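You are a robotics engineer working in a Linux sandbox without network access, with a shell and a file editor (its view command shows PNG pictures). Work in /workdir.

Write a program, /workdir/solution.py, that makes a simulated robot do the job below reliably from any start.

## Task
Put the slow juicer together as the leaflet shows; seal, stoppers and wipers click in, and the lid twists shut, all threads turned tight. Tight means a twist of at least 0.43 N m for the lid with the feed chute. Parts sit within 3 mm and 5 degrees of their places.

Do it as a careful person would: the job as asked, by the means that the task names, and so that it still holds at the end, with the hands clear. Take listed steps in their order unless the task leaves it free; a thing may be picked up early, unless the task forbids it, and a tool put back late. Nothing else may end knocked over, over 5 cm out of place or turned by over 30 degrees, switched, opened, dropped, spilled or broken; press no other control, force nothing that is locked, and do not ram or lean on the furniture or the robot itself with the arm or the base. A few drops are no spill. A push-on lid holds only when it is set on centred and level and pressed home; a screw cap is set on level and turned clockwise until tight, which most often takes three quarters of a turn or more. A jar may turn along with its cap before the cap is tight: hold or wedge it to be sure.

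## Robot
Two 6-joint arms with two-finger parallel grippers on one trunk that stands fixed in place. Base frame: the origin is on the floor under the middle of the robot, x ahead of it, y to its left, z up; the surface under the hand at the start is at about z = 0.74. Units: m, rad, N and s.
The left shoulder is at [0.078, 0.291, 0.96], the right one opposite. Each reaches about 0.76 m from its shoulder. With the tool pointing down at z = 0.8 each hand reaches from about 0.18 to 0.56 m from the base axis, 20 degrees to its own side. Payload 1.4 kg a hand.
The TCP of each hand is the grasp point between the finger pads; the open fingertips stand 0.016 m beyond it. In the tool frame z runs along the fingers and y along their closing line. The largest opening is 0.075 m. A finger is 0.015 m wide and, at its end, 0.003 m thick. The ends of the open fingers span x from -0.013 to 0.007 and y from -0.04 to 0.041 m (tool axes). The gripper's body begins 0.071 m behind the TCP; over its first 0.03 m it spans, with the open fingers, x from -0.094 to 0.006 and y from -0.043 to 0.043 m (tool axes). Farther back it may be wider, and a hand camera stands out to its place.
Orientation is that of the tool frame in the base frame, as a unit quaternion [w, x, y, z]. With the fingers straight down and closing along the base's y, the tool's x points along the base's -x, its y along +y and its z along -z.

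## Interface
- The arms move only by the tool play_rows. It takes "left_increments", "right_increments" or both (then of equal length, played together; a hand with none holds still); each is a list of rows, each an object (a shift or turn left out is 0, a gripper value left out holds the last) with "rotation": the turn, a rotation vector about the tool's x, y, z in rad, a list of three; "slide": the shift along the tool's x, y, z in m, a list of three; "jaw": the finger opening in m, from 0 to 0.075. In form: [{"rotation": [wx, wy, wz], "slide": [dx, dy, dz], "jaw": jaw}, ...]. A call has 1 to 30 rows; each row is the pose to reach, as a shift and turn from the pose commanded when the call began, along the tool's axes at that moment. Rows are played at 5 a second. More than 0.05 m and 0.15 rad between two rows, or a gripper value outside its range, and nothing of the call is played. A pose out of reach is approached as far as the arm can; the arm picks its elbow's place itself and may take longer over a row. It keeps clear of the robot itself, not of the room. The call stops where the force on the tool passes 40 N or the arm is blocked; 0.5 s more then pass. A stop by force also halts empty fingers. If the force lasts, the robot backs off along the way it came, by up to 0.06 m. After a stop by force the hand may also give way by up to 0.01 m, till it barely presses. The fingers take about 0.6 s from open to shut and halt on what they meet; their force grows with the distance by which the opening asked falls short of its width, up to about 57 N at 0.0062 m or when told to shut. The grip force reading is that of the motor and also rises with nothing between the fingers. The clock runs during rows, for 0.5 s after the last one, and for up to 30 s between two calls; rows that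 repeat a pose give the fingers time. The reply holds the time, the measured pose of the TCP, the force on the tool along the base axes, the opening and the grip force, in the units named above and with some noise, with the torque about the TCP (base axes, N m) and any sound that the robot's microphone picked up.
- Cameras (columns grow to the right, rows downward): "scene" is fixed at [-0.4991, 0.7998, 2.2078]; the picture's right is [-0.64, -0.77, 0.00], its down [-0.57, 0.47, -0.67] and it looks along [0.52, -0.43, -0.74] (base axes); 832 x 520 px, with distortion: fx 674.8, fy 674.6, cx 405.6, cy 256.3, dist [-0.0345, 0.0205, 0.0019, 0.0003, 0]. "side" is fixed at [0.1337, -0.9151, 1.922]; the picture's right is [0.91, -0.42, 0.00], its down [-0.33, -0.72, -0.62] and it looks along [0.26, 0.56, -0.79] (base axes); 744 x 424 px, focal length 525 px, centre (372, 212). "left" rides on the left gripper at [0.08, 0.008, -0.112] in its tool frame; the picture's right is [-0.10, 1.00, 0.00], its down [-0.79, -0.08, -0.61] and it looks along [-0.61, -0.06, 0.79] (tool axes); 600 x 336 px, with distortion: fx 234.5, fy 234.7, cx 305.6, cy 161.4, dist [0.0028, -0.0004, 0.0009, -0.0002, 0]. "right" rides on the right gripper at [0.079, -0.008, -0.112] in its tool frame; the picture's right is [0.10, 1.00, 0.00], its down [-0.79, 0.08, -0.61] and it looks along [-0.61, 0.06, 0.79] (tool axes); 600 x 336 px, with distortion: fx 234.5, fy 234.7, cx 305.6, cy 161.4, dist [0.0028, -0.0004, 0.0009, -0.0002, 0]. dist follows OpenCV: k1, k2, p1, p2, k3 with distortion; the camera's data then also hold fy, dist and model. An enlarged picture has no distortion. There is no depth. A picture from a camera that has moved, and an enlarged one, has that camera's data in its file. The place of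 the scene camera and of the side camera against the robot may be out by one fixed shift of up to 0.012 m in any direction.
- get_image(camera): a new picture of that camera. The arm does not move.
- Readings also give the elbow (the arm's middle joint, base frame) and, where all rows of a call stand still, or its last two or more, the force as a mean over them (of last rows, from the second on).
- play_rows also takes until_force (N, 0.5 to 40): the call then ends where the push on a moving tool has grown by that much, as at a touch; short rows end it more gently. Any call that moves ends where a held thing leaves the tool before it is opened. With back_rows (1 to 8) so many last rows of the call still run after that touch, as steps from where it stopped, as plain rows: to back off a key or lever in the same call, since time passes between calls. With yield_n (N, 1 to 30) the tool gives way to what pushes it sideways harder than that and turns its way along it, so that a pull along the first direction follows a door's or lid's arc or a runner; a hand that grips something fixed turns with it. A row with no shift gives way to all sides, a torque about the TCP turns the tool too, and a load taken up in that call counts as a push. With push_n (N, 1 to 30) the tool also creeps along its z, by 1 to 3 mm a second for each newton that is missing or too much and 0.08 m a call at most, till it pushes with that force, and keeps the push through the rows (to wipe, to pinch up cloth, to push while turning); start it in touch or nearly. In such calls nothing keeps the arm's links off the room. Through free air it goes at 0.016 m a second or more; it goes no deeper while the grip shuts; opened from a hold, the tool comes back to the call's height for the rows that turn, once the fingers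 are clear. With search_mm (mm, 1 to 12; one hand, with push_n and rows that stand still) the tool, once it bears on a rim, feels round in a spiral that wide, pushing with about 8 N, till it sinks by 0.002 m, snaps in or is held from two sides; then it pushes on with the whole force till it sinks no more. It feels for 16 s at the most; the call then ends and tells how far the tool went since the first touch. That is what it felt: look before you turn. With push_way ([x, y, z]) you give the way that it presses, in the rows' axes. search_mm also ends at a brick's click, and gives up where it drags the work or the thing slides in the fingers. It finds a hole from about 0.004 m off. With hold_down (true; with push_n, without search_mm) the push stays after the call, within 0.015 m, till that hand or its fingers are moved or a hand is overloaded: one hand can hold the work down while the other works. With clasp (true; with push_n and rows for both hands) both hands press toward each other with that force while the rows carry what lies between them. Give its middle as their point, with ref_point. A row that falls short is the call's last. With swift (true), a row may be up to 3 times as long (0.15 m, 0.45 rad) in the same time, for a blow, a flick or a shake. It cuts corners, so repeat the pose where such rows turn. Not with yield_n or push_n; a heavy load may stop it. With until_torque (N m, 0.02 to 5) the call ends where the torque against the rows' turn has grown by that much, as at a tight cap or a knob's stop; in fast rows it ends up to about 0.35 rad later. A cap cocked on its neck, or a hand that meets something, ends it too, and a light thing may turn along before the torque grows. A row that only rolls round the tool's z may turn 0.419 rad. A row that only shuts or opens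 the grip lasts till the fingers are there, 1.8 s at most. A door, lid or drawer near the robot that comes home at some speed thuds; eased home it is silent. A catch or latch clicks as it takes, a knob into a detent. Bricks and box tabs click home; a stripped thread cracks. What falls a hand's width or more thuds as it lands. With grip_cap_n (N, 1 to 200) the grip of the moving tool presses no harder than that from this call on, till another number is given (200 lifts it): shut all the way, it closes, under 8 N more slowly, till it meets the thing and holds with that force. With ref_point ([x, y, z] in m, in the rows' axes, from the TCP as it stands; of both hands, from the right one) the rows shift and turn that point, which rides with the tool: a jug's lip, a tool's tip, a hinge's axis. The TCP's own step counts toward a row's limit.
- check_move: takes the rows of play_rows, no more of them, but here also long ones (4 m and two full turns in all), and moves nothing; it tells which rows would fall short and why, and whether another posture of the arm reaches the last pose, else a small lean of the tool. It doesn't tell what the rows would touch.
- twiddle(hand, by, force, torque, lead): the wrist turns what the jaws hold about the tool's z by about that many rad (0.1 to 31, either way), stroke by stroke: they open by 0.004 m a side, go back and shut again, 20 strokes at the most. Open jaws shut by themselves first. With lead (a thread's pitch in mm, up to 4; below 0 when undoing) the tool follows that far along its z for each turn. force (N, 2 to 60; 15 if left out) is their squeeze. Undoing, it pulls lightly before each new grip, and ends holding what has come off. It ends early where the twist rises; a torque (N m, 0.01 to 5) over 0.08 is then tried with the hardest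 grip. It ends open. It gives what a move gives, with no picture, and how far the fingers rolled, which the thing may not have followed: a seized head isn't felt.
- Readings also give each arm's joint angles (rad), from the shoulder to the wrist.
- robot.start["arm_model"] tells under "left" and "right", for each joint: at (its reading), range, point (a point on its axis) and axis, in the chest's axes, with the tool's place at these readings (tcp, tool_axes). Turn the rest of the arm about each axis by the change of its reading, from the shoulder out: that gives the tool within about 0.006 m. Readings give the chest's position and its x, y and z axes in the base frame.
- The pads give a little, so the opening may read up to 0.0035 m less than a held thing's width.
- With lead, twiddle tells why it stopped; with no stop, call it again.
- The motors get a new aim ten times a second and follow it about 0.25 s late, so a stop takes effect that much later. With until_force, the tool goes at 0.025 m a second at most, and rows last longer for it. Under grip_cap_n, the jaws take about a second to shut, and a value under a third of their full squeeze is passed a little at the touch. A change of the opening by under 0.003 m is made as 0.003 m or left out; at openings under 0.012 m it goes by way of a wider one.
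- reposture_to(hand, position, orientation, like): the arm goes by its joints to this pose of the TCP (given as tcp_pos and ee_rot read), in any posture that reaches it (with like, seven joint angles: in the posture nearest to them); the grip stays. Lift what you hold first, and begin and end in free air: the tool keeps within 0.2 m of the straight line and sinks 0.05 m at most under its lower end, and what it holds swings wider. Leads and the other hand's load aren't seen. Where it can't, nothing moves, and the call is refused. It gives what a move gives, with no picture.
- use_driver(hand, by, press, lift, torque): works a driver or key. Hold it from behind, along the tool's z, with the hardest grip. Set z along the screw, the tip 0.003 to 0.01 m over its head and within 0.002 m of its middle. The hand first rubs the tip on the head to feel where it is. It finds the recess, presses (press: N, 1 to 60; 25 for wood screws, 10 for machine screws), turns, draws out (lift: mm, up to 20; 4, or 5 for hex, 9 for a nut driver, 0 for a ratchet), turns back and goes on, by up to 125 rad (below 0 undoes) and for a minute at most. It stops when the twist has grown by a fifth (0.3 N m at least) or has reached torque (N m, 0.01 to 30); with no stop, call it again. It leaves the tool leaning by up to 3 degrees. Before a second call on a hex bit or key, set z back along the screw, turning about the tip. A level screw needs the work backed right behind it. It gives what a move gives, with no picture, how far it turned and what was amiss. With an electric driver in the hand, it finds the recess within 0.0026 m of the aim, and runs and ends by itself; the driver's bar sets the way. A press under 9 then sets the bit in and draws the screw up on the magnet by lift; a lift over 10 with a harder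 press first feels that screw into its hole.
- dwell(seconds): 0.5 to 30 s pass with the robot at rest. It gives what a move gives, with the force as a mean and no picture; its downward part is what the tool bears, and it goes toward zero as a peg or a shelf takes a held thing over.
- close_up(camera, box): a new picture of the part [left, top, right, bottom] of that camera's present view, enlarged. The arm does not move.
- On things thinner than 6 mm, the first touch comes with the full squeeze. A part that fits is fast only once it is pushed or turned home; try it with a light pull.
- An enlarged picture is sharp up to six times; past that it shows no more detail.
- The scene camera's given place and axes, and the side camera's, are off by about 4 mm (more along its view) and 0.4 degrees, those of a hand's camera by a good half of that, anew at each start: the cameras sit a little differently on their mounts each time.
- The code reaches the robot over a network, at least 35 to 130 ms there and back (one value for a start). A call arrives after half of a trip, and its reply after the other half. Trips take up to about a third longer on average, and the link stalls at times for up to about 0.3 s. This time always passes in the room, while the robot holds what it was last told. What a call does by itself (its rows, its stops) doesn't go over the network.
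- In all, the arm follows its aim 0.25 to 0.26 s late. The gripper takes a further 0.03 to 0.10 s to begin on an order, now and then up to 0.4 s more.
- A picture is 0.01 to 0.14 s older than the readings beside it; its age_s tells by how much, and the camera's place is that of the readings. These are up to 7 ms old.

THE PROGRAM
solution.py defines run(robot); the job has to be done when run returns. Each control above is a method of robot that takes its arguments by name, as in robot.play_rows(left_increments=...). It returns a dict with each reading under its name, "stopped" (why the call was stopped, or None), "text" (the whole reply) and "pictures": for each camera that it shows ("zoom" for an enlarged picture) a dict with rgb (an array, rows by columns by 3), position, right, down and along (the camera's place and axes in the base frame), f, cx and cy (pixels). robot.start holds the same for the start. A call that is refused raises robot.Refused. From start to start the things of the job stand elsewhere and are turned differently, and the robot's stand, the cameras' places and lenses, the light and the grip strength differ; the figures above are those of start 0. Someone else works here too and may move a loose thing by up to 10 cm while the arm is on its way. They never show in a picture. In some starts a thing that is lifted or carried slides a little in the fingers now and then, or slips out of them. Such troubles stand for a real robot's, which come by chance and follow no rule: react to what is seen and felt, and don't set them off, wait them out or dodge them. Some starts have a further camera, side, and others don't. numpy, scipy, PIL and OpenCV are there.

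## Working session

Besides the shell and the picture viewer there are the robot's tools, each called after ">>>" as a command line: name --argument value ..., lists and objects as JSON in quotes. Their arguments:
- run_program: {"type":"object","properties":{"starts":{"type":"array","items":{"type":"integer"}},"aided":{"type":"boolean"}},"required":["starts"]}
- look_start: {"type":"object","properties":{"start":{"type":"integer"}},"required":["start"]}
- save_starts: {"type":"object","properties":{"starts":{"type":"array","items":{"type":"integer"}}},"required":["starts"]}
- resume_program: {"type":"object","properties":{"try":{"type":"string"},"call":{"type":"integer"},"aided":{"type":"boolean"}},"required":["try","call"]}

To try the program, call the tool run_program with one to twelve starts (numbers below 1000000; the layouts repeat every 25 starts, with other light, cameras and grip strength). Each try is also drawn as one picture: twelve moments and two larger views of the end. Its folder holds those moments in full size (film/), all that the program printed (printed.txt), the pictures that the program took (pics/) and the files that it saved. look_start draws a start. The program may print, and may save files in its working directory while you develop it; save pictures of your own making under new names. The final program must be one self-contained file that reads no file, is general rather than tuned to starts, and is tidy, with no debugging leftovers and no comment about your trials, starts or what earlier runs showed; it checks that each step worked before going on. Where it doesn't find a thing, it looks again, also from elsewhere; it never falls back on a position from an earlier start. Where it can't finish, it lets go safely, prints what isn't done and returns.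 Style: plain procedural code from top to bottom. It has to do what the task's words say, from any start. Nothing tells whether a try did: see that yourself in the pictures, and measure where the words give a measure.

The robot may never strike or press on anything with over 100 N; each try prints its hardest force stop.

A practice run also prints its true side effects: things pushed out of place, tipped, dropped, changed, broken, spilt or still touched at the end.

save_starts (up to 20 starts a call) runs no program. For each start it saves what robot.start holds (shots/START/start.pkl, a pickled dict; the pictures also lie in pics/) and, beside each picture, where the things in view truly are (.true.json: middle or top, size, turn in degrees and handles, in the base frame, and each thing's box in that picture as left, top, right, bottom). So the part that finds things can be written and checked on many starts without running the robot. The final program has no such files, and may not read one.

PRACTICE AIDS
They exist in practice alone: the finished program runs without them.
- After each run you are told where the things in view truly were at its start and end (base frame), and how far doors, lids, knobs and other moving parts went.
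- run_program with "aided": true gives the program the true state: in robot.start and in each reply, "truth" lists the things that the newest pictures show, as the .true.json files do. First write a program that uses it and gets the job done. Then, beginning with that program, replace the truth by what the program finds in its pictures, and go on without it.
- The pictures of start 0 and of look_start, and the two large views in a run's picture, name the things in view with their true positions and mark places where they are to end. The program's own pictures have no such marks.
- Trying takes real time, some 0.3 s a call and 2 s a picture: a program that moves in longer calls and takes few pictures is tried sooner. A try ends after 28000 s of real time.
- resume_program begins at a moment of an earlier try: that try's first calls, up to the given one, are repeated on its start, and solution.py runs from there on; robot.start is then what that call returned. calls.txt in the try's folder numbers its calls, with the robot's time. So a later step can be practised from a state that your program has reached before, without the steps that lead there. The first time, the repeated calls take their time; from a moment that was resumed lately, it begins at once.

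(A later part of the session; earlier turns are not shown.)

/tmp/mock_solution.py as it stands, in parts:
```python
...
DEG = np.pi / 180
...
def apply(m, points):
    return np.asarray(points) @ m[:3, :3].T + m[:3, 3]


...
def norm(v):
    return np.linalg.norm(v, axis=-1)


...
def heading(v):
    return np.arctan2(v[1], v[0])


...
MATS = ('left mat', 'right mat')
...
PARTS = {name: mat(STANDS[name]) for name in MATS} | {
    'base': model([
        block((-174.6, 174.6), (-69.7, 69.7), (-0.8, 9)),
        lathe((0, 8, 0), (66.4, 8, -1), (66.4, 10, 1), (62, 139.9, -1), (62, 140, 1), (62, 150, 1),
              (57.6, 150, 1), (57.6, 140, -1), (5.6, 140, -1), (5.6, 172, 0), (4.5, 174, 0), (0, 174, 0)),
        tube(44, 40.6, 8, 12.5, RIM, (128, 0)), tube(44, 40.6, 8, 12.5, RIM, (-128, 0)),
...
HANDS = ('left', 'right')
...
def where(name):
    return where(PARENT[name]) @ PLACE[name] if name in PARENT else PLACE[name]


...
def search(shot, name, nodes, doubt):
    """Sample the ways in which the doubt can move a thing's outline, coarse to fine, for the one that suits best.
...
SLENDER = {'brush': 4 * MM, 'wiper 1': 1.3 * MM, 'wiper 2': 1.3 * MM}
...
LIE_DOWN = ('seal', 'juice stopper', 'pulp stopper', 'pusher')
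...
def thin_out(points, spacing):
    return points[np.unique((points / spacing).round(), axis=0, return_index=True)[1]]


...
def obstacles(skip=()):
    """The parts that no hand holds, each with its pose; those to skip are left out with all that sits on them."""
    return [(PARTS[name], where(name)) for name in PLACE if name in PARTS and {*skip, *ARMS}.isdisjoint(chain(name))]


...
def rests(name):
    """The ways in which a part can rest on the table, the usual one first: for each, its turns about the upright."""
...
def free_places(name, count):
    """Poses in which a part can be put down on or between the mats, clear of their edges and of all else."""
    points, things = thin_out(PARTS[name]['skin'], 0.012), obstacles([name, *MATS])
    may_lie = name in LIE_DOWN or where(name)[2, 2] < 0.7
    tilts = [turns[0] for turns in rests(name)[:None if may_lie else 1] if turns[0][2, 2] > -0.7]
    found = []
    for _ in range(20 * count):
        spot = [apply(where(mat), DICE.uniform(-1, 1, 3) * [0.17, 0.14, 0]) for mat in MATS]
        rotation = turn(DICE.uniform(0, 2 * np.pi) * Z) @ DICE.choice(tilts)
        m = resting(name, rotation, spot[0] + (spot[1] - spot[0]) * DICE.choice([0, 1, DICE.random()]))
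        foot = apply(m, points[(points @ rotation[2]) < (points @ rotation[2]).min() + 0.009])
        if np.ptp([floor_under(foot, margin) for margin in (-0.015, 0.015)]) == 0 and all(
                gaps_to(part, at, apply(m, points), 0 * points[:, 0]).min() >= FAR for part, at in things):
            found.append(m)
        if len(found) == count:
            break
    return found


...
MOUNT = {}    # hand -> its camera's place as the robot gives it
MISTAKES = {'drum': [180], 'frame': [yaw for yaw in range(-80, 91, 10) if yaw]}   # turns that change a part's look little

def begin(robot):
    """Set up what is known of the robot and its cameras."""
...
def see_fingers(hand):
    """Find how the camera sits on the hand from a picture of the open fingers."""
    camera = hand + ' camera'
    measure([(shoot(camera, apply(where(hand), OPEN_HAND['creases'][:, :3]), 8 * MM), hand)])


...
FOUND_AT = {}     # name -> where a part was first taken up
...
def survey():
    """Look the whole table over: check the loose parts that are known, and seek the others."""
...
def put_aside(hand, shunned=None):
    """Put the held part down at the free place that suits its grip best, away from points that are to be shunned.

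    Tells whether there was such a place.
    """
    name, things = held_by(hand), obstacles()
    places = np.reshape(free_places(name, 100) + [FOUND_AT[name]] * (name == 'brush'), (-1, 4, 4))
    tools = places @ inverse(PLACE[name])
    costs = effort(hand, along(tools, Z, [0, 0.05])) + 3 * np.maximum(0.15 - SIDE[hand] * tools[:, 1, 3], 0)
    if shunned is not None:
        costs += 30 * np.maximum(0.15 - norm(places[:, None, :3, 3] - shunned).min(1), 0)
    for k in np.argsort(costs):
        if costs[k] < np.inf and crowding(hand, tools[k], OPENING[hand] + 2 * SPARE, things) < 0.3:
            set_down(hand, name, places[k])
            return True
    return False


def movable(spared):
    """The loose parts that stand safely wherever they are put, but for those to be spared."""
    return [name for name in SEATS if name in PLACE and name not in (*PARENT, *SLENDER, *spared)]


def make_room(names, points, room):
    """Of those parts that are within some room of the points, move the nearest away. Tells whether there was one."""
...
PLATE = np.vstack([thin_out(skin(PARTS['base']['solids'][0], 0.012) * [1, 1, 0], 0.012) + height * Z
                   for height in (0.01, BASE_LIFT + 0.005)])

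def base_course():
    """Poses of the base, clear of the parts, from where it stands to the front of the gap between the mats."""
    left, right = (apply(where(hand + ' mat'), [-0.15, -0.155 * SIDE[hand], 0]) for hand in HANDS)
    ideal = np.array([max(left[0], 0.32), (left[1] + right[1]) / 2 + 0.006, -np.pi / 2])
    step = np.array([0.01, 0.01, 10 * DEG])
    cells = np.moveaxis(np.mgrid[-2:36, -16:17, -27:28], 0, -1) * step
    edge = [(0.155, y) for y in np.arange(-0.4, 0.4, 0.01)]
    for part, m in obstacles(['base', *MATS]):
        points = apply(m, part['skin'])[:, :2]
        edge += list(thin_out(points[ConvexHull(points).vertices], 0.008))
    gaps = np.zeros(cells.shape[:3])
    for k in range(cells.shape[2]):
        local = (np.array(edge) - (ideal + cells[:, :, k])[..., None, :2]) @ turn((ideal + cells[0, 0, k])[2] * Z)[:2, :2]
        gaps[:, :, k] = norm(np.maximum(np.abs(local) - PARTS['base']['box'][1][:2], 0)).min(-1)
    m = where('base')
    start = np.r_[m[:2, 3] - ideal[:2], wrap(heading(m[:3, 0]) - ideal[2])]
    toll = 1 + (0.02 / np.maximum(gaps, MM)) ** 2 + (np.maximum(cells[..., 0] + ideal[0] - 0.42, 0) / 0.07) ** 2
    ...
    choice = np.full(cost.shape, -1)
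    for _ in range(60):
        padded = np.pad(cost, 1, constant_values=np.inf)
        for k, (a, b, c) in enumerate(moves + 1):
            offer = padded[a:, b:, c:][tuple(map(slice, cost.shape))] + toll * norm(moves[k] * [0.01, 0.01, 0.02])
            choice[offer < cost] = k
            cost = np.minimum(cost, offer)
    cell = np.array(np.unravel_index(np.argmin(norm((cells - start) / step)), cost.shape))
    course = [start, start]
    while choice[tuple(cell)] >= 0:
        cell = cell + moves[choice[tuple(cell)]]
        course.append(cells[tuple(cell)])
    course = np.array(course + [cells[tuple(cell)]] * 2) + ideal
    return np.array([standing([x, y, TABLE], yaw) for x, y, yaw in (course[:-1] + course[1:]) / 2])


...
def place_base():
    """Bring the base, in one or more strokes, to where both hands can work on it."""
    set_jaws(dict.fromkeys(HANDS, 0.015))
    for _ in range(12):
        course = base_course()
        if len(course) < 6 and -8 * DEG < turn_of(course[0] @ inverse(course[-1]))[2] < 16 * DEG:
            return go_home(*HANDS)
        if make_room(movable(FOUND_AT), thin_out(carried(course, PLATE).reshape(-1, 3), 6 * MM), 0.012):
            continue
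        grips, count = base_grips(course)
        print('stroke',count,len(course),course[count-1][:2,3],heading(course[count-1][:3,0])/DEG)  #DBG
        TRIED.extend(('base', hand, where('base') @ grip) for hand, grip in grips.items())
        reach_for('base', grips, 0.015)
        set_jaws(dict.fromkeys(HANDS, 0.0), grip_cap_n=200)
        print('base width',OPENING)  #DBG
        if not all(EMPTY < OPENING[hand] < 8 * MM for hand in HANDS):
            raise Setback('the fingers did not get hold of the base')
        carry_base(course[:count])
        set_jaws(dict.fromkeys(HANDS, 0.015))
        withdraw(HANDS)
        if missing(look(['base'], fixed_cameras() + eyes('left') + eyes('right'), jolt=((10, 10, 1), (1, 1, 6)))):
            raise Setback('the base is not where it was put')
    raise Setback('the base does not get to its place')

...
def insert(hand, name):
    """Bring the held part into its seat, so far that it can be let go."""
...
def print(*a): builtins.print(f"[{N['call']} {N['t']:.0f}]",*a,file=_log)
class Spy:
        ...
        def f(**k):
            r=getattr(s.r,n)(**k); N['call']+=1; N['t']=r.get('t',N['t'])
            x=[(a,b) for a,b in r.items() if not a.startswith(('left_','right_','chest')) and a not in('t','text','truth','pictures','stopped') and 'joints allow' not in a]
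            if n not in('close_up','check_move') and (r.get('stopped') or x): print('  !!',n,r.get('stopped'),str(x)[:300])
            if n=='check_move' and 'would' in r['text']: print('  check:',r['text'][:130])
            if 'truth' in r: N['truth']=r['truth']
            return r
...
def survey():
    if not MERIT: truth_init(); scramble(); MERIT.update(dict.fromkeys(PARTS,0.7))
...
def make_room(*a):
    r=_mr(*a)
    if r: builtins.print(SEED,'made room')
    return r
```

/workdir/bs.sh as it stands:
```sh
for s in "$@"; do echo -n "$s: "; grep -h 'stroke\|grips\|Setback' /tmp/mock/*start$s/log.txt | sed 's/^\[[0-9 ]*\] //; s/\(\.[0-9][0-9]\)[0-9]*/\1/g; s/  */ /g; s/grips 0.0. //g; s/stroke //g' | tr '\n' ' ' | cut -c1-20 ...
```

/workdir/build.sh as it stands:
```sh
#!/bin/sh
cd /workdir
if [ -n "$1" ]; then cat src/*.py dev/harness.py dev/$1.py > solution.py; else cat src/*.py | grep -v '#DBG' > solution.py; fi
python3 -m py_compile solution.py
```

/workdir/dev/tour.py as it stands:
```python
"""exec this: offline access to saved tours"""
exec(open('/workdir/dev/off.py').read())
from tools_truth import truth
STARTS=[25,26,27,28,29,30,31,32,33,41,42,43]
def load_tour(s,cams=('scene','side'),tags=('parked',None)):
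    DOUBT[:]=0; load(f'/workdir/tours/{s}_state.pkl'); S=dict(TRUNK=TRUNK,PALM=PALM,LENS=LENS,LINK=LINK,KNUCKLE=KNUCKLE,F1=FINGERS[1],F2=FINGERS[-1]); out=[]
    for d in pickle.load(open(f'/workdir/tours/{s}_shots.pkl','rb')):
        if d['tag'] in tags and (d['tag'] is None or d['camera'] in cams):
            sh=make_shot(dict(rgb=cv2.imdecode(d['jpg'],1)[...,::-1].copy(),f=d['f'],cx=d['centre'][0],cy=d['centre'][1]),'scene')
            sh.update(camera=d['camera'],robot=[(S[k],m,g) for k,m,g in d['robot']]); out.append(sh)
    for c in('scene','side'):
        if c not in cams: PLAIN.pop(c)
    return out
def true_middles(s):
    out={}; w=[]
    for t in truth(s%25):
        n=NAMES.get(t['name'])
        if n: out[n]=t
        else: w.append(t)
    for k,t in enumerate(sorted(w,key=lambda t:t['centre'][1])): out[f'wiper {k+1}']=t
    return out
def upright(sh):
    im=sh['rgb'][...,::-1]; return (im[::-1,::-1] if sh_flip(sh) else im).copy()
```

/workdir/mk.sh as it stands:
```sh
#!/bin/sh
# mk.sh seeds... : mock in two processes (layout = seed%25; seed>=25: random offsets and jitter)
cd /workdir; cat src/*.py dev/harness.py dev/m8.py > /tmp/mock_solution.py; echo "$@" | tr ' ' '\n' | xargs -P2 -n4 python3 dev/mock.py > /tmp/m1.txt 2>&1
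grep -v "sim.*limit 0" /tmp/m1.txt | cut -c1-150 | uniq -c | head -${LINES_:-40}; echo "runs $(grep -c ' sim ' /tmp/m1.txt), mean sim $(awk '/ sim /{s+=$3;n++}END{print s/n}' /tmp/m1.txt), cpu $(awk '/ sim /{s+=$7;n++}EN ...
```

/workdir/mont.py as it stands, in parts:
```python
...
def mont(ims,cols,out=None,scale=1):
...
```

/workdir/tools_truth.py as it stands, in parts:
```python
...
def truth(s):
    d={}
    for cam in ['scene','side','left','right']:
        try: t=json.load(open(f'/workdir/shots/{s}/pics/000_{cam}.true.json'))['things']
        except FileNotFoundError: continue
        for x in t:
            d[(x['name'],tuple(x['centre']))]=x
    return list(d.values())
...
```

```bash
cd /workdir && python3 - <<'E'
import glob,json,cv2,sys
sys.path.insert(0,'/workdir'); from mont import mont
fs=sorted(glob.glob('/workdir/runs/048_start20/pics/*_zoom.png'),key=lambda f:int(f.split('/')[-1].split('_')[0]))
ns=[int(f.split('/')[-1].split('_')[0]) for f in fs]
print([n for n in ns if 1130<n<1220])
print([n for n in ns if n>1720])
E
sed -n '1085,1150p' runs/048_start20/calls.txt | awk '{printf "%s:%s:%s ",$1,$2,substr($4,1,5)}'
```

```text
[1135, 1136, 1137, 1138, 1139, 1140, 1141, 1142, 1143, 1144, 1145, 1146, 1147, 1148, 1149, 1152, 1154, 1159, 1167, 1172, 1186, 1187, 1188, 1189, 1190, 1191, 1192, 1193, 1194, 1195, 1196, 1197, 1201, 1202, 1203, 1207, 1208, 1209, 1214, 1215, 1216]
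[1721, 1722, 1726, 1727, 1728, 1732, 1733, 1734, 1738, 1739, 1740, 1747, 1751, 1757, 1758, 1759, 1760, 1761, 1762, 1763, 1764, 1765, 1766, 1767, 1768, 1769, 1770, 1771, 1774, 1776, 1778, 1780, 1784, 1790, 1791, 1792, 1793, 1794, 1795, 1796, 1797, 1798, 1799, 1800, 1801, 1802, 1803, 1804, 1805, 1806, 1807, 1808, 1810, 1811, 1813, 1814, 1820, 1821, 1822, 1823, 1825, 1826, 1827, 1828, 1837, 1838, 1839, 1840, 1842, 1843, 1844, 1845, 1851, 1852, 1853, 1854, 1856, 1857, 1858, 1859, 1865, 1866, 1867, 1868, 1870, 1871, 1872, 1873, 1881, 1882, 1883, 1884, 1886, 1887, 1888, 1889, 1896, 1897, 1898, 1899, 1905, 1906, 1907, 1908, 1910, 1911, 1912, 1913, 1919, 1920, 1921, 1928, 1933]
1085:995.2:close 1086:995.3:close 1087:995.4:close 1088:995.4:close 1089:995.5:close 1090:995.6:close 1091:995.6:close 1092:995.7:close 1093:995.8:close 1094:995.9:close 1095:995.9:close 1096:996.0:close 1097:996.1:close 1098:996.1:close 1099:997.0:check 1100:998.1:play_ 1101:998.2:close 1102:1001.2:play_ 1103:1001.4:close 1104:1004.7:play_ 1105:1005.6:play_ 1106:1007.6:play_ 1107:1007.6:close 1108:1008.0:check 1109:1008.1:check 1110:1008.2:check 1111:1008.3:check 1112:1008.4:check 1113:1013.8:play_ 1114:1017.0:play_ 1115:1017.0:close 1116:1020.3:play_ 1117:1021.9:play_ 1118:1023.4:play_ 1119:1025.2:play_ 1120:1025.2:close 1121:1026.7:play_ 1122:1028.0:play_ 1123:1028.2:check 1124:1028.3:check 1125:1028.6:check 1126:1029.2:check 1127:1029.4:check 1128:1029.8:check 1129:1030.1:check 1130:1035.5:play_ 1131:1040.6:play_ 1132:1040.7:check 1133:1044.1:play_ 1134:1044.1:close 1135:1044.2:close 1136:1044.3:close 1137:1044.3:close 1138:1044.4:close 1139:1044.5:close 1140:1044.5:close 1141:1044.6:close 1142:1044.7:close 1143:1044.8:close 1144:1044.8:close 1145:1044.9:close 1146:1045.0:check 1147:1049.6:play_ 1148:1050.6:dwell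 1149:1050.7:close 1150:1050.7:close 
```

```bash
cd /workdir && python3 - <<'E'
import glob,json,cv2,sys,numpy as np
sys.path.insert(0,'/workdir'); from mont import mont
ims=[]
for n in (1154,1159,1167,1172,1186,1187,1188,1189,1757,1764,1765,1766,1767,1768,1769,1774,1776,1778,1780,1784,1790,1804,1805,1806,1807,1808,1810,1820):
    im=cv2.imread(f'/workdir/runs/048_start20/pics/{n}_zoom.png'); im=cv2.resize(im,(330,190),interpolation=cv2.INTER_AREA); cv2.putText(im,str(n),(5,18),0,0.6,(0,255,255),2); ims.append(im)
mont(ims,4,'/workdir/v/a.png')
E
```

```text
(no output)
```

View /workdir/v/a.png

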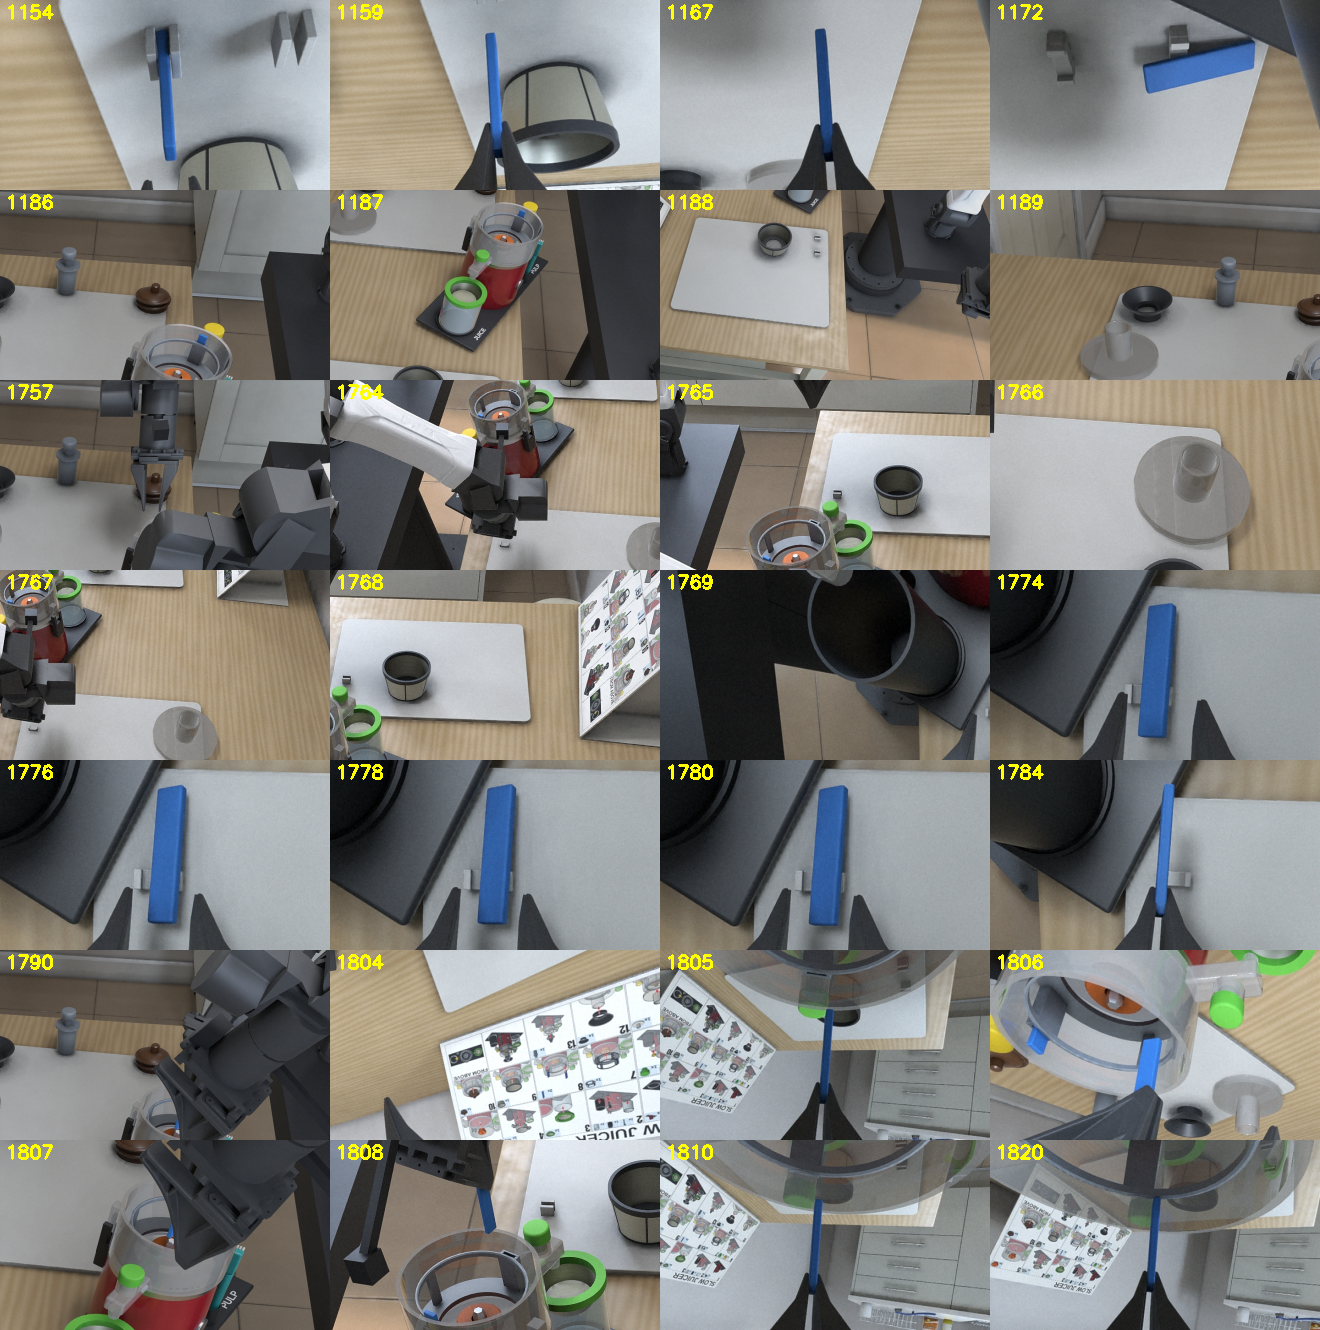

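```bash
cd /workdir && python3 - <<'E'
import glob,json,cv2,sys,numpy as np
sys.path.insert(0,'/workdir'); from mont import mont
ims=[]
for n in (1897,1905,1906,1910,1911,1919,1920,1921,1928,1933):
    im=cv2.imread(f'/workdir/runs/048_start20/pics/{n}_zoom.png'); im=cv2.resize(im,(330,190),interpolation=cv2.INTER_AREA); cv2.putText(im,str(n),(5,18),0,0.6,(0,255,255),2); ims.append(im)
mont(ims,4,'/workdir/v/a.png')
E
tail -22 runs/048_start20/calls.txt | awk '{printf "%s:%s:%s ",$1,$2,substr($4,1,5)}'
```

```text
1854:1754.0:play_ 1855:1756.8:play_ 1856:1758.2:play_ 1857:1758.2:close 1858:1758.3:close 1859:1758.3:close 1860:1760.8:play_ 1861:1762.2:play_ 1862:1762.4:check 1863:1762.5:check 1864:1768.1:play_ 1865:1770.4:play_ 1866:1770.5:close 1867:1773.6:play_ 1868:1775.1:play_ 1869:1776.8:play_ 1870:1778.6:play_ 1871:1778.6:close 1872:1778.8:check 1873:1782.5:play_ 1874:1782.6:check 1875:1786.4:play_ 
```

View /workdir/v/a.png

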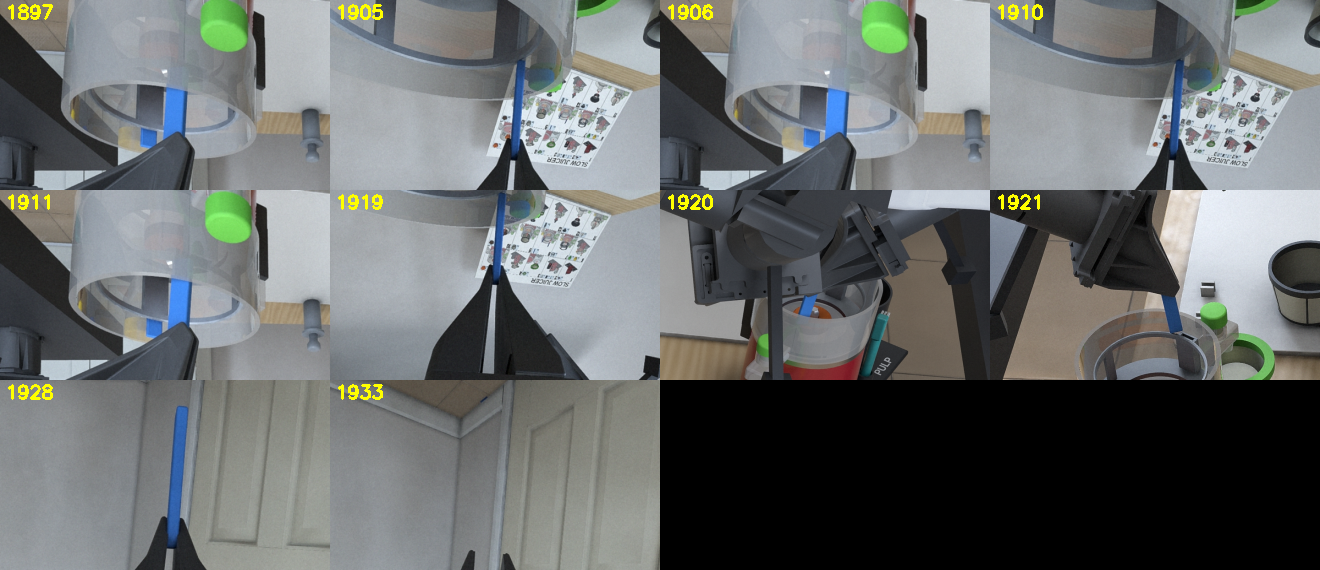

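```bash
cd /workdir && python3 - <<'E'
from dev.ed import *
sub('40',"""    points, things = thin_out(PARTS[name]['skin'], 0.012), obstacles([name, *MATS])
    may_lie = name in LIE_DOWN or where(name)[2, 2] < 0.7
    tilts = [turns[0] for turns in rests(name)[:None if may_lie else 1] if turns[0][2, 2] > -0.7]
""","""    points = thin_out(PARTS[name]['skin'], 0.012)
    things = obstacles([name, *MATS]) + [(PARTS[mat]['stands'], where(mat)) for mat in MATS]
    may_stand, may_lie = name not in SLENDER, name in (*LIE_DOWN, *SLENDER) or where(name)[2, 2] < 0.7
    tilts = [turns[0] for turns in rests(name) if (may_stand if turns[0][2, 2] > 0.99 else may_lie and turns[0][2, 2] > -0.7)]
""")
sub('60',"[FOUND_AT[name]] * (name == 'brush')","[FOUND_AT[name]] * (name in SLENDER)")
sub('50',"""MISTAKES = {'drum': [180], 'frame': [yaw for yaw in range(-80, 91, 10) if yaw]}   # turns that change a part's look little""",
"""# name -> turns that change a part's look little
MISTAKES = {'drum': [180], 'frame': [yaw for yaw in range(-80, 91, 10) if yaw], 'wiper 1': [90], 'wiper 2': [90]}""")
sub('65','''def base_course():
    """Poses of the base, clear of the parts, from where it stands to the front of the gap between the mats."""''',
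'''def base_course(skip=()):
    """Poses of the base from where it stands to the front of the gap between the mats, and what they cost.

    They keep clear of all parts but those to skip.
    """''')
sub('65',"obstacles(['base', *MATS]):\n        points = apply(m, part['skin'])[:, :2]","obstacles(['base', *MATS, *skip]):\n        points = apply(m, part['skin'])[:, :2]")
sub('65',"    course = [start, start]\n","    course, total = [start, start], cost[tuple(cell)]\n")
sub('65',"(course[:-1] + course[1:]) / 2])\n","(course[:-1] + course[1:]) / 2]), total\n")
sub('65',"""        course = base_course()
        if len(course) < 6""","""        loose = movable(FOUND_AT)
        (course, cost), (open_course, least) = base_course(), base_course(loose)
        print('course', round(cost, 1), round(least, 1), course[-1][:2, 3], heading(course[-1][:3, 0]) // DEG)  #DBG
        if cost > least + 3 and make_room(loose, apply(open_course[-1], PLATE), 0.02):
            continue
        if len(course) < 6""")
sub('65',"make_room(movable(FOUND_AT), thin_out(","make_room(loose, thin_out(")
E
grep -n "base_course" src/* dev/*.py | cut -c1-140; UNTIL=base timeout 560 ./mk.sh $(seq 0 24); for s in $(seq 0 24); do echo $s $(grep -h 'course\|MAKE' /tmp/mock/000_start$s/log.txt | sed 's/^\[[0-9 ]*\]//' | cut -c1-50); done | cut -c1-260
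```

```text
src/65_base.py:9:def base_course(skip=()):
src/65_base.py:151:        (course, cost), (open_course, least) = base_course(), base_course(loose)
dev/t_find.py:33:    put('base',base_course()[-1])
      1 2 made room
      1 7 made room
      2 20 made room
runs 25, mean sim 89.96, cpu 8.84
0 course 1.0 0.2 [ 0.34 -0.06] -90.0 course 0.7 0.1 [ 0.34 -0.06] -90.0
1 course 1.1 0.2 [ 0.32 -0.02] -90.0 course 0.8 0.0 [ 0.32 -0.02] -90.0
2 course 3.2 0.4 [ 0.32 -0.07] -90.0 MAKE ROOM beaker 3.7549012913122293 right course 0.7 0.4 [ 0.32 -0.09] -90.0 course 0.5 0.2 [ 0.32 -0.09] -90.0 course 0.3 0.0 [ 0.32 -0.09] -90.0
3 course 0.3 0.3 [0.32 0.02] -90.0 course 0.0 0.0 [0.32 0.02] -90.0
4 course 1.0 0.2 [ 0.32 -0.1 ] -90.0 course 0.8 0.1 [ 0.32 -0.1 ] -90.0 course 0.7 0.0 [ 0.32 -0.1 ] -90.0
5 course 0.7 0.6 [0.42 0.03] -90.0 course 0.0 0.0 [0.42 0.03] -90.0
6 course 0.7 0.6 [ 0.37 -0.05] -90.0 course 0.4 0.2 [ 0.37 -0.05] -90.0 course 0.1 0.0 [ 0.37 -0.05] -90.0
7 course 3.4 0.3 [0.3 0.01] -100.0 MAKE ROOM beaker 1.110275900585919 right course 0.7 0.3 [ 0.32 -0.01] -90.0 course 0.4 0.1 [ 0.32 -0.01] -90.0 course 0.3 0.0 [ 0.32 -0.01] -90.0
8 course 0.3 0.2 [0.32 0.02] -90.0 course 0.0 0.0 [0.32 0.02] -90.0
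9 course 1.4 0.5 [ 0.33 -0.07] -90.0 course 1.1 0.3 [ 0.33 -0.07] -90.0 course 0.8 0.0 [ 0.33 -0.07] -90.0
10 course 0.4 0.3 [0.32 0.03] -90.0 course 0.1 0.1 [0.32 0.03] -90.0 course 0.0 0.0 [0.32 0.03] -90.0
11 course 0.7 0.5 [ 0.39 -0.09] -90.0 course 0.3 0.1 [ 0.39 -0.09] -90.0 course 0.1 0.0 [ 0.39 -0.09] -90.0
12 course 0.3 0.2 [0.32 0.03] -90.0 course 0.0 0.0 [0.32 0.03] -90.0
13 course 2.5 0.3 [0.31 0.01] -70.0 course 2.2 0.1 [0.31 0.01] -70.0
14 course 1.7 0.8 [ 0.44 -0.02] -90.0 course 0.9 0.0 [ 0.44 -0.02] -90.0
15 course 0.2 0.1 [0.32 0.01] -90.0 course 0.0 0.0 [0.32 0.01] -90.0
16 course 0.8 0.5 [ 0.38 -0.05] -90.0 course 0.4 0.1 [ 0.38 -0.05] -90.0 course 0.3 0.0 [ 0.38 -0.05] -90.0
17 course 0.6 0.4 [ 0.32 -0.08] -90.0 course 0.3 0.1 [ 0.32 -0.08] -90.0 course 0.2 0.0 [ 0.32 -0.08] -90.0
18 course 2.9 0.4 [0.37 0.04] -80.0 course 2.6 0.3 [0.37 0.04] -80.0 course 1.4 0.0 [0.37 0.04] -80.0
19 course 0.7 0.6 [0.4 0.07] -90.0 course 0.0 0.0 [0.4 0.07] -90.0
20 course 4.6 0.3 [0.53 0.1 ] -90.0 MAKE ROOM pulp stopper -4.781959092513086 left course 3.7 0.3 [0.36 0.09] -70.0 MAKE ROOM juice stopper -3.1696473661037547 left course 0.4 0.3 [0.37 0.09] -90.0 course 0.1 0.0 [0.37 0.09] -90.0
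21 course 2.7 0.3 [ 0.45 -0.01] -90.0 course 2.6 0.2 [ 0.45 -0.01] -90.0 course 2.3 0.1 [ 0.45 -0.01] -90.0
22 course 0.4 0.4 [0.32 0.07] -90.0 course 0.1 0.1 [0.32 0.07] -90.0 course 0.0 0.0 [0.32 0.07] -90.0
23 course 1.2 0.2 [0.32 0.04] -90.0 course 0.8 0.0 [0.32 0.04] -90.0
24 course 0.5 0.3 [ 0.33 -0.07] -90.0 course 0.3 0.1 [ 0.33 -0.07] -90.0 course 0.2 0.0 [ 0.33 -0.07] -90.0
```

```bash
cd /workdir && ls dev tours | tr '\n' ' ' | cut -c1-1500; echo; cat tf.sh dev/t_find.py; head -20 dev/m9.py dev/m10.py
```

```text
dev: AB.pkl P.json al1.pkl al11.pkl al14.pkl al2.pkl al5.pkl al7.pkl align.py armfit.py armfit2.py auger.json auger.py crop.py crop2.py e1.py e2.py e3.py e_survey.py ed.py env.py env2.py harness.py joint.py kp.py lib0.py m1.py m10.py m11.py m2.py m3.py m4.py m5.py m6.py m7.py m8.py m9.py mock.py off.py params.py prof.py reach.py shape.py shape2.py shape3.py showv.py t_b.py t_base.py t_cal.py t_cor.py t_find.py t_fit.py t_lie.py t_moved.py t_probe.py t_probe2.py t_route.py top.py top2.py tour.py tour_ref.py verdicts.pkl views13.pkl  tours: 101_shots.pkl 101_state.pkl 102_shots.pkl 102_state.pkl 104_shots.pkl 104_state.pkl 109_shots.pkl 109_state.pkl 110_shots.pkl 110_state.pkl 112_shots.pkl 112_state.pkl 113_shots.pkl 113_state.pkl 115_shots.pkl 115_state.pkl 116_shots.pkl 116_state.pkl 119_shots.pkl 119_state.pkl 127_shots.pkl 127_state.pkl 138_shots.pkl 138_state.pkl 25_found.pkl 25_ref.pkl 25_shots.pkl 25_state.pkl 26_found.pkl 26_ref.pkl 26_shots.pkl 26_state.pkl 27_found.pkl 27_ref.pkl 27_shots.pkl 27_state.pkl 28_found.pkl 28_ref.pkl 28_shots.pkl 28_state.pkl 29_found.pkl 29_ref.pkl 29_shots.pkl 29_state.pkl 30_found.pkl 30_ref.pkl 30_shots.pkl 30_state.pkl 31_found.pkl 31_ref.pkl 31_shots.pkl 31_state.pkl 32_found.pkl 32_ref.pkl 32_shots.pkl 32_state.pkl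 33_found.pkl 33_ref.pkl 33_shots.pkl 33_state.pkl 39_shots.pkl 39_state.pkl 41_found.pkl 41_ref.pkl 41_shots.pkl 41_state.pkl 42_found.pkl 42_ref.pkl 42_shots.pkl 42_state.pkl 43_found.pkl 43_ref.pkl 43_shots.pkl 43_sta

#!/bin/sh
cd /workdir; a=""; b=""; i=0; for s in "$@"; do if [ $((i%2)) = 0 ]; then a="$a $s"; else b="$b $s"; fi; i=$((i+1)); done
python3 dev/t_find.py $a > /tmp/m1.txt 2>&1 & python3 dev/t_find.py $b > /tmp/m2.txt 2>&1; wait; cat /tmp/m1.txt /tmp/m2.txt | tail -${N:-30} | cut -c1-400
exec(open('/workdir/dev/tour.py').read())
import builtins
V=os.environ.get('V'); CAMS=tuple(os.environ.get('CAMS','scene,side').split(','))
LOG=[]
def print(*a):
    LOG.append(a)
    if V and any(v in str(a) for v in V.split(',')): builtins.print(*a)
N={}
def find_all(shots):
    MERIT.clear()
    globals().update(travel=lambda *a,**k:1,go_home=lambda *a:1,close_shots=lambda n:[],wide_shots=lambda c:[x for x in shots if x['camera']==c],tour=lambda h:[x for x in shots if x['camera'].startswith(h)])
    try: survey()
    except Setback as e: builtins.print(e)
for s in map(int,sys.argv[1:]):
    shots=load_tour(s,CAMS); t0=time.time(); LOG.clear(); find_all(shots); TM=true_middles(s); sup={a[1]:a[2] for a in LOG if a[0]=='located'}
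    T=truth_poses(truth(s%25)); names=[n for n in TM if n in PLACE and 'wiper' not in n]
    tm=lambda n:apply(T[n],pivot(n)) if TM[n]['tilt']<30 and 'wiper' not in n else np.array(TM[n]['centre'])
    A=np.array([middle(n) for n in names]); B=np.array([tm(n) for n in names]); w=np.ones(len(A))
    for _ in range(5):
        ca,cb=np.average(A,0,w),np.average(B,0,w); R=Rotation.align_vectors(B-cb,A-ca,w)[0].as_matrix(); e=norm((A-ca)@R.T+cb-B); w=1/(1+(e/0.004)**2)
    out=[]
    for n in PARTS:
        if n not in PLACE: out.append(f'{n}:MISSING({sup.get(n)})'); continue
        if n not in TM:
            if sup[n]<0.5: out.append(f'{n}:s{sup[n]}')
            continue
        p=(middle(n)-ca)@R.T+cb; e=min(norm(p-tm(k)) for k in TM if k[:5]==n[:5] and (k==n or 'wiper' in n))/MM
        tilt=np.degrees(np.arccos((R@where(n)[:3,2])[2])); et=abs(tilt-(90 if n=='brush' else TM[n]['tilt']))
        ey=abs(wrap(heading(where(n)[:3,2*(n=='brush')])-heading(T[n][:3,2*(n=='brush')]),LOOKS.get(n,360)*DEG))/DEG if n in LOOKS or n=='base' else 0
        if e>4+4*(n=="brush") or et>4 or ey>6+6*("wiper" in n) or sup[n]<0.5: out.append(f'{n}:s{sup[n]} e{e:.0f} t{tilt:.0f}/{TM[n]["tilt"]} y{ey:.0f}')
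    b=(middle('brush')-ca)@R.T+cb-tm('brush'); out.append(f'brush off {(b/MM).round(1)}')
    builtins.print(s,f'{time.time()-t0:.0f}s',((cb-ca)/MM).round(),' | '.join(out),flush=True)
    put('base',base_course()[-1])
    for sym in (LOOKS,FITS): c,mv=cheapest_move('brush',sym); builtins.print('    brush plan',round(c,2),mv and [angle_between(-Z,(m@mv['grip'])[:3,2])//DEG for m in (where('brush'),mv['goal'])],end='')
    builtins.print(); 0 and pickle.dump(dict(PLACE=PLACE,DOUBT=DOUBT,OFFSETS=OFFSETS,merit={a[1]:a[2:] for a in LOG if a[0]=='located'},flips=[a for a in LOG if a[0]=='flip']),open(f'/workdir/tours/{s}_found.pkl','wb'))
==> dev/m9.py <==
@guard
def run(robot):
    begin(robot); rng=np.random.default_rng(START); out=[]
    set_jaws(dict.fromkeys(HANDS,0.004))
    grips=GRIPS['base']; tools=dict(zip(HANDS,(grips['tool'],np.roll(grips['tool'],-18,1))))
    while len(out)<450:
        m=standing([rng.uniform(0.28,0.6),rng.uniform(-0.1,0.1),TABLE+0.03],rng.uniform(0,6.28)); k=rng.integers(36); ij=rng.integers(len(grips['tool']),size=2)
        load=rng.choice([0,15]); inn=rng.uniform(-0.1,0.35)
        q={h:angles_for(h,m@shifted(tools[h][i,k],-inn*tools[h][i,k][:3,3]*[1,1,0])) for h,i in zip(HANDS,ij)}
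        a={h:aim_for(h,q[h],-load) for h in HANDS}
        if min(slack(x) for x in [*q.values(),*a.values()])<0.09 or np.abs(grips['tilt'][ij]).max()>1.1: continue
        g=apart('left',[a['left']],[a['right']])[0]
        if not -0.02<g<0.05: continue
        t=robot.check_move(**{h+'_increments':rows_for(h,[a[h]]) for h in HANDS})['text']
        out.append((a,t))
    while len(out)<700:
        h=HANDS[rng.integers(2)]; a=angles_for(h,hovering(h,rng.uniform(0.1,0.35),rng.uniform(-0.15,0.45),rng.uniform(0.8,1.1),rng.uniform(-150,100),rng.uniform(-20,70))@standing(None,rng.uniform(-1,1)))
        if slack(a)<0.05: continue
        c,r=balls(h,a); g=(distance(TRUNK,c)-r).min()
        if not -0.03<g<0.06 or apart(h,[a],[AIM[other(h)]])<0.06: continue

==> dev/m10.py <==
STATE+=['MERIT']
DRAW=False
def check_table(*a): pass
def best_grip(each):
    grips, m, things = GRIPS[each], where(each), obstacles([each]); costs = grip_costs(each, m, 0.045)+0.5*(grips['tilt'][:,None]-0.45)**2
    for side, kind, k in zip(*np.unravel_index(np.argsort(costs, None)[:300], costs.shape)):
        if costs[side,kind,k]+crowding(HANDS[side], m @ grips['tool'][kind,k], grips['width'][kind] + 2 * SPARE, things) < 3: return HANDS[side],grips['tool'][kind,k],grips['width'][kind]
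    raise Setback('no grip')
@guard
def run(robot):
    restore(robot); rng=np.random.default_rng(START)
    for name in [n for s in STEPS[1:] for n in s]:
        try:
            hand,grip,width=best_grip(name); pick(hand,name,grip,width)
            z={'brush':0.8,'cup':0.77,'beaker':0.77,'sieve':0.86,'drum':0.93,'funnel':1.03,'pusher':1.06}.get(name,0.97)
            goal=hovering(hand,0.36,0.06+0.08*(z<0.9),z+(where(hand)-where(name))[2,3]+0.02,-40,25)
            way=route(hand,angles_for(hand,goal)) or in_steps(hand,[WANT[hand],raised(hand,WANT[hand],0.15)])
            k=int(rng.uniform(0.1,0.8)*len(way))+1
            aims=[aim_for(hand,q) for q in way]; rows=rows_for(hand,aims[:24]); 
            for r in rows[k-1:]: r['jaw']=min(0.075,width+0.012)
```

```bash
cd /workdir && sed -i 's/base_course()\[-1\]/base_course()[0][-1]/' dev/t_find.py && cat > dev/m12.py <<'E'
@guard
def run(robot):
    begin(robot)
    for h in HANDS: see_fingers(h)
    survey()
E
./build.sh m12; python3 - <<'E'
import glob,re,sys,numpy as np
sys.path.insert(0,'/workdir'); from tools_truth import truth
for f in sorted(glob.glob('runs/0[34]*/log.txt')):
    s=int(f.split('start')[1].split('/')[0]); tr=truth(s%25); w=min([t for t in tr if t['name']=='silicone wiper'],key=lambda t:t['centre'][1]); b=[t for t in tr if 'brush' in t['name']][0]
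    T={}
    for n,t,a,o in(('left mat',w,90,(167,116)),('right mat',b,0,(171,-68))):
        an=np.radians(t['yaw']+a); T[n]=np.array(t['centre'][:2])*1000+np.array([[np.cos(an),-np.sin(an)],[np.sin(an),np.cos(an)]])@o
    out=[]
    for l in open(f):
        m=re.search(r'located (\w+ mat) (\S+) (\S+) \[\s*(\S+)\s+(\S+)',l)
        if m: out.append(f"{m[1][0]}{float(m[2]):.2f}:{np.linalg.norm(T[m[1]]-[float(m[4]),float(m[5])]):.0f}")
    if out: print(f[5:-8],' '.join(out[:4]),'...',' '.join(out[-2:]))
E
```

```text
035_start50 l0.81:3 r0.74:2 ... l0.81:3 r0.74:2
035_start53 l0.80:4 r0.63:3 ... l0.80:4 r0.63:3
036_start57 l0.82:2 r0.75:5 l0.85:2 r0.80:3 ... l0.85:2 r0.80:3
036_start58 l0.69:1 r0.70:4 l0.85:1 r0.75:3 ... l0.85:1 r0.75:3
036_start68 l0.77:5 r0.68:4 l0.76:7 r0.72:5 ... l0.76:7 r0.72:5
036_start78 l0.79:4 r0.69:3 l0.82:6 r0.77:4 ... l0.82:6 r0.77:4
038_start56 l0.76:6 r0.70:8 l0.77:7 r0.70:7 ... l0.92:6 r0.85:6
038_start58 l0.82:3 r0.66:4 l0.85:1 r0.76:3 ... l0.88:2 r0.80:3
038_start66 l0.80:5 r0.65:6 l0.70:4 r0.64:4 ... l0.98:4 r0.77:4
038_start67 l0.65:1 r0.67:9 l0.78:7 r0.73:8 ... l1.03:6 r0.95:10
040_start39 l0.85:5 r0.77:6 l0.80:6 r0.75:6 ... l0.97:4 r0.98:5
040_start81 l0.81:5 r0.72:8 l0.83:7 r0.74:7 ... l0.83:7 r0.74:7
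040_start82 l0.76:3 r0.81:4 l0.84:1 r0.82:3 ... l0.84:1 r0.82:3
040_start83 l0.85:5 r0.74:6 l0.86:4 r0.75:4 ... l0.86:4 r0.75:4
044_start101 l0.59:1 r0.81:3 l0.85:4 r0.80:3 ... l1.05:5 r0.84:3
044_start102 l0.83:2 r0.70:7 l0.90:2 r0.78:4 ... l1.10:3 r1.00:4
044_start104 l0.82:2 r0.74:4 l0.87:4 r0.80:5 ... l1.08:4 r0.91:3
044_start109 l0.76:1 r0.75:8 l0.84:5 r0.72:4 ... l0.87:4 r0.87:4
045_start110 l0.79:7 r0.75:5 l0.83:7 r0.84:3 ... l0.99:8 r0.93:2
045_start112 l0.78:4 r0.66:3 l0.83:2 r0.67:3 ... l0.98:2 r0.88:3
045_start113 l0.84:4 r0.69:5 l0.85:4 r0.58:6 ... l0.72:5 r0.84:8
045_start127 l0.82:2 r0.68:7 l0.89:4 r0.73:6 ... l0.96:5 r0.94:10
046_start115 l0.87:3 r0.78:4 l0.85:8 r0.84:7 ... l1.00:8 r0.91:8
046_start116 l0.71:4 r0.61:8 l0.62:12 r0.57:32 ... l1.01:4 r0.88:5
046_start119 l0.82:6 r0.72:6 l0.80:4 r0.79:5 ... l0.80:4 r0.79:5
046_start138 l0.80:3 r0.65:5 l0.84:3 r0.71:2 ... l0.92:3 r0.83:4
047_start138 l0.94:3 r0.82:1 ... l0.94:3 r0.82:1
```

>>> run_program --starts '[20]'

```text
start 20: the program ran to its end; ended at 129 s after 126 calls; force stops 0; side effects: none; picture: runs/050_start20/film.png
truly, at the start (base frame, m): juicer motor base middle [0.506, 0.065, 0.827], turned -155.0 degrees; juice beaker middle [0.486, -0.136, 0.795], turned -82.0 degrees; foam sieve middle [0.431, -0.28, 0.762], turned -92.0 degrees; pulp cup middle [0.536, -0.268, 0.8], turned -92.0 degrees; cleaning brush middle [0.367, -0.191, 0.765], turned -2.0 degrees; juicing drum middle [0.641, 0.419, 0.786], turned -90.0 degrees; wiper frame middle [0.463, 0.554, 0.77], turned 113.0 degrees; steel strainer middle [0.48, 0.345, 0.777], turned -90.0 degrees; auger middle [0.36, -0.383, 0.773], turned 117.0 degrees; feed funnel middle [0.669, -0.352, 0.766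], turned -92.0 degrees; food pusher middle [0.528, -0.411, 0.797], turned 159.0 degrees; shaft seal middle [0.334, 0.523, 0.76], turned 89.0 degrees; juice stopper middle [0.431, 0.244, 0.753], turned 145.0 degrees; pulp stopper middle [0.378, 0.243, 0.753], turned -117.0 degrees; silicone wiper middle [0.357, 0.36, 0.775], turned -90.0 degrees; silicone wiper middle [0.357, 0.305, 0.775], turned -90.0 degrees
truly, at the end (base frame, m): juicer motor base middle [0.506, 0.065, 0.827], turned -155.0 degrees; juice beaker middle [0.486, -0.136, 0.795], turned -82.0 degrees; foam sieve middle [0.431, -0.28, 0.762], turned -92.0 degrees; pulp cup middle [0.549, -0.321, 0.8], turned -91.0 degrees; cleaning brush middle [0.367, -0.191, 0.765], turned -2.0 degrees; juicing drum middle [0.641, 0.419, 0.786], turned -90.0 degrees; wiper frame middle [0.463, 0.554, 0.77], turned 113.0 degrees; steel strainer middle [0.48, 0.345, 0.777], turned -90.0 degrees; auger middle [0.36, -0.383, 0.773], turned 117.0 degrees; feed funnel middle [0.669, -0.352, 0.766], turned -92.0 degrees; food pusher middle [0.528, -0.411, 0.797], turned 159.0 degrees; shaft seal middle [0.334, 0.523, 0.76], turned 89.0 degrees; juice stopper middle [0.431, 0.244, 0.753], turned 145.0 degrees; pulp stopper middle [0.378, 0.243, 0.753], turned -117.0 degrees; silicone wiper middle [0.357, 0.36, 0.775], turned -90.0 degrees; silicone wiper middle [0.357, 0.305, 0.775], turned -90.0 degrees
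```

```bash
cd /workdir && grep 'located\|guess.* mat' runs/050_start20/log.txt | cut -c1-170
```

```text
[96 62] located base 0.7 0.44 [503.62  69.35 827.5 ] tilt 0 yaw -155
[96 62] located base 0.71 0.51 [504.1   67.33 827.43] tilt 0 yaw -155
[96 62]    guess left mat 0 0.47 0.45 [0.53 0.42 0.75] [0.65 0.29 0.18 0.36 0.32 0.29 0.16 0.49]
[96 62]    guess left mat 0 0.74 0.46 [0.53 0.42 0.75] [0.41 0.74 0.6  0.73 0.55 0.52 0.68 0.6 ]
[96 62] located left mat 0.74 0.46 [525.47 420.4  750.32] tilt 0 yaw 0
[96 62]    guess right mat 0 0.52 0.35 [ 0.57 -0.26  0.75] [0.44 0.51 0.32 0.43 0.4  0.28 0.36 0.47]
[96 62]    guess right mat 0 0.5 0.37 [ 0.57 -0.26  0.75] [0.48 0.5  0.37 0.4  0.29 0.24 0.5  0.28]
[96 62]    guess right mat 0 0.51 0.35 [ 0.57 -0.26  0.75] [0.44 0.26 0.42 0.33 0.47 0.42 0.48 0.37]
[96 62]    guess right mat 0 0.5 0.37 [ 0.57 -0.26  0.75] [0.48 0.27 0.49 0.37 0.25 0.29 0.5  0.39]
[96 62]    guess right mat 0 0.48 0.35 [ 0.57 -0.26  0.75] [0.49 0.42 0.27 0.27 0.42 0.43 0.23 0.34]
[96 62]    guess right mat 0 0.33 0.15 [ 0.6  -0.39  0.75] [0.29 0.31 0.29 0.13 0.32 0.29]
[96 62]    guess right mat 0 0.51 0.27 [ 0.29 -0.71  0.75] [0.53 0.35]
[96 62]    guess right mat 0 0.33 0.08 [ 0.88 -0.39  0.75] [0.05 0.27 0.49 0.32 0.16 0.36 0.37]
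[96 62] located right mat 0.52 0.35 [ 568.77 -263.48  749.87] tilt 0 yaw -2
[96 62] located sieve 0.95 0.65 [ 429.62 -280.66  762.87] tilt 0 yaw 2
[96 62] located cup 0.68 0.27 [ 535.36 -269.8   800.98] tilt 0 yaw 2
[96 62] located strainer 0.68 0.3 [479.38 344.13 777.75] tilt 0 yaw 1
[96 62] located funnel 0.54 0.27 [ 667.58 -355.14  765.76] tilt 0 yaw -6
[96 62] located auger 0.73 0.61 [ 358.44 -385.72  772.7 ] tilt 0 yaw -150
[96 62] located seal 0.93 0.59 [332.78 521.63 761.83] tilt 0 yaw 8
[96 62] located juice stopper 0.87 0.57 [429.31 242.   753.66] tilt 2 yaw 4
[96 62] located pulp stopper 0.88 0.63 [376.78 241.41 753.69] tilt 1 yaw 12
[96 62] located brush 0.9 0.66 [ 366.31 -194.01  761.06] tilt 90 yaw 180
[96 62] located wiper 1 0.94 0.27 [356.11 357.44 774.38] tilt 1 yaw 89
[96 62] located wiper 2 0.91 0.26 [356.1  302.46 774.42] tilt 0 yaw 88
[96 62] located frame 0.75 0.51 [462.44 551.94 770.94] tilt 0 yaw -67
[96 62] located pusher 0.64 0.37 [ 527.21 -414.53  797.09] tilt 1 yaw -4
[96 62] located beaker 0.53 0.45 [ 485.13 -138.74  795.59] tilt 0 yaw -2
[96 62] located drum 0.61 0.58 [634.72 417.35 785.9 ] tilt 0 yaw -90
[96 62] located lid 0.64 0.5 [ 696.59 -206.89  784.57] tilt 0 yaw -2
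[96 62]    guess left mat 0 0.78 0.47 [0.53 0.42 0.75] [0.78 0.65 0.74 0.77 0.58 0.59 0.46 0.57]
[96 62]    guess left mat 0 0.78 0.47 [0.53 0.42 0.75] [0.74 0.78 0.58 0.65 0.77 0.46 0.59 0.58]
[96 62] located left mat 0.78 0.47 [525.27 417.89 749.97] tilt 0 yaw 0
[96 62]    guess right mat 0 0.48 0.34 [ 0.57 -0.26  0.75] [0.46 0.42 0.25 0.28 0.29 0.32 0.52 0.38]
[96 62]    guess right mat 0 0.47 0.36 [ 0.57 -0.26  0.75] [0.43 0.39 0.17 0.53 0.3  0.43 0.25 0.29]
[96 62]    guess right mat 0 0.46 0.36 [ 0.57 -0.26  0.75] [0.41 0.35 0.34 0.12 0.4  0.38 0.3  0.47]
[96 62]    guess right mat 0 0.5 0.35 [ 0.57 -0.26  0.75] [0.48 0.3  0.32 0.51 0.3  0.48 0.18 0.44]
[96 62] located right mat 0.5 0.35 [ 569.29 -266.68  749.27] tilt 0 yaw -2
[106 103] located funnel 0.53 0.25 [ 668.4  -355.71  765.5 ] tilt 0 yaw -2
[116 118] located beaker 0.59 0.5 [ 485.34 -138.64  795.77] tilt 0 yaw -1
[126 129] located drum 0.61 0.57 [634.91 417.41 786.01] tilt 0 yaw -90
```

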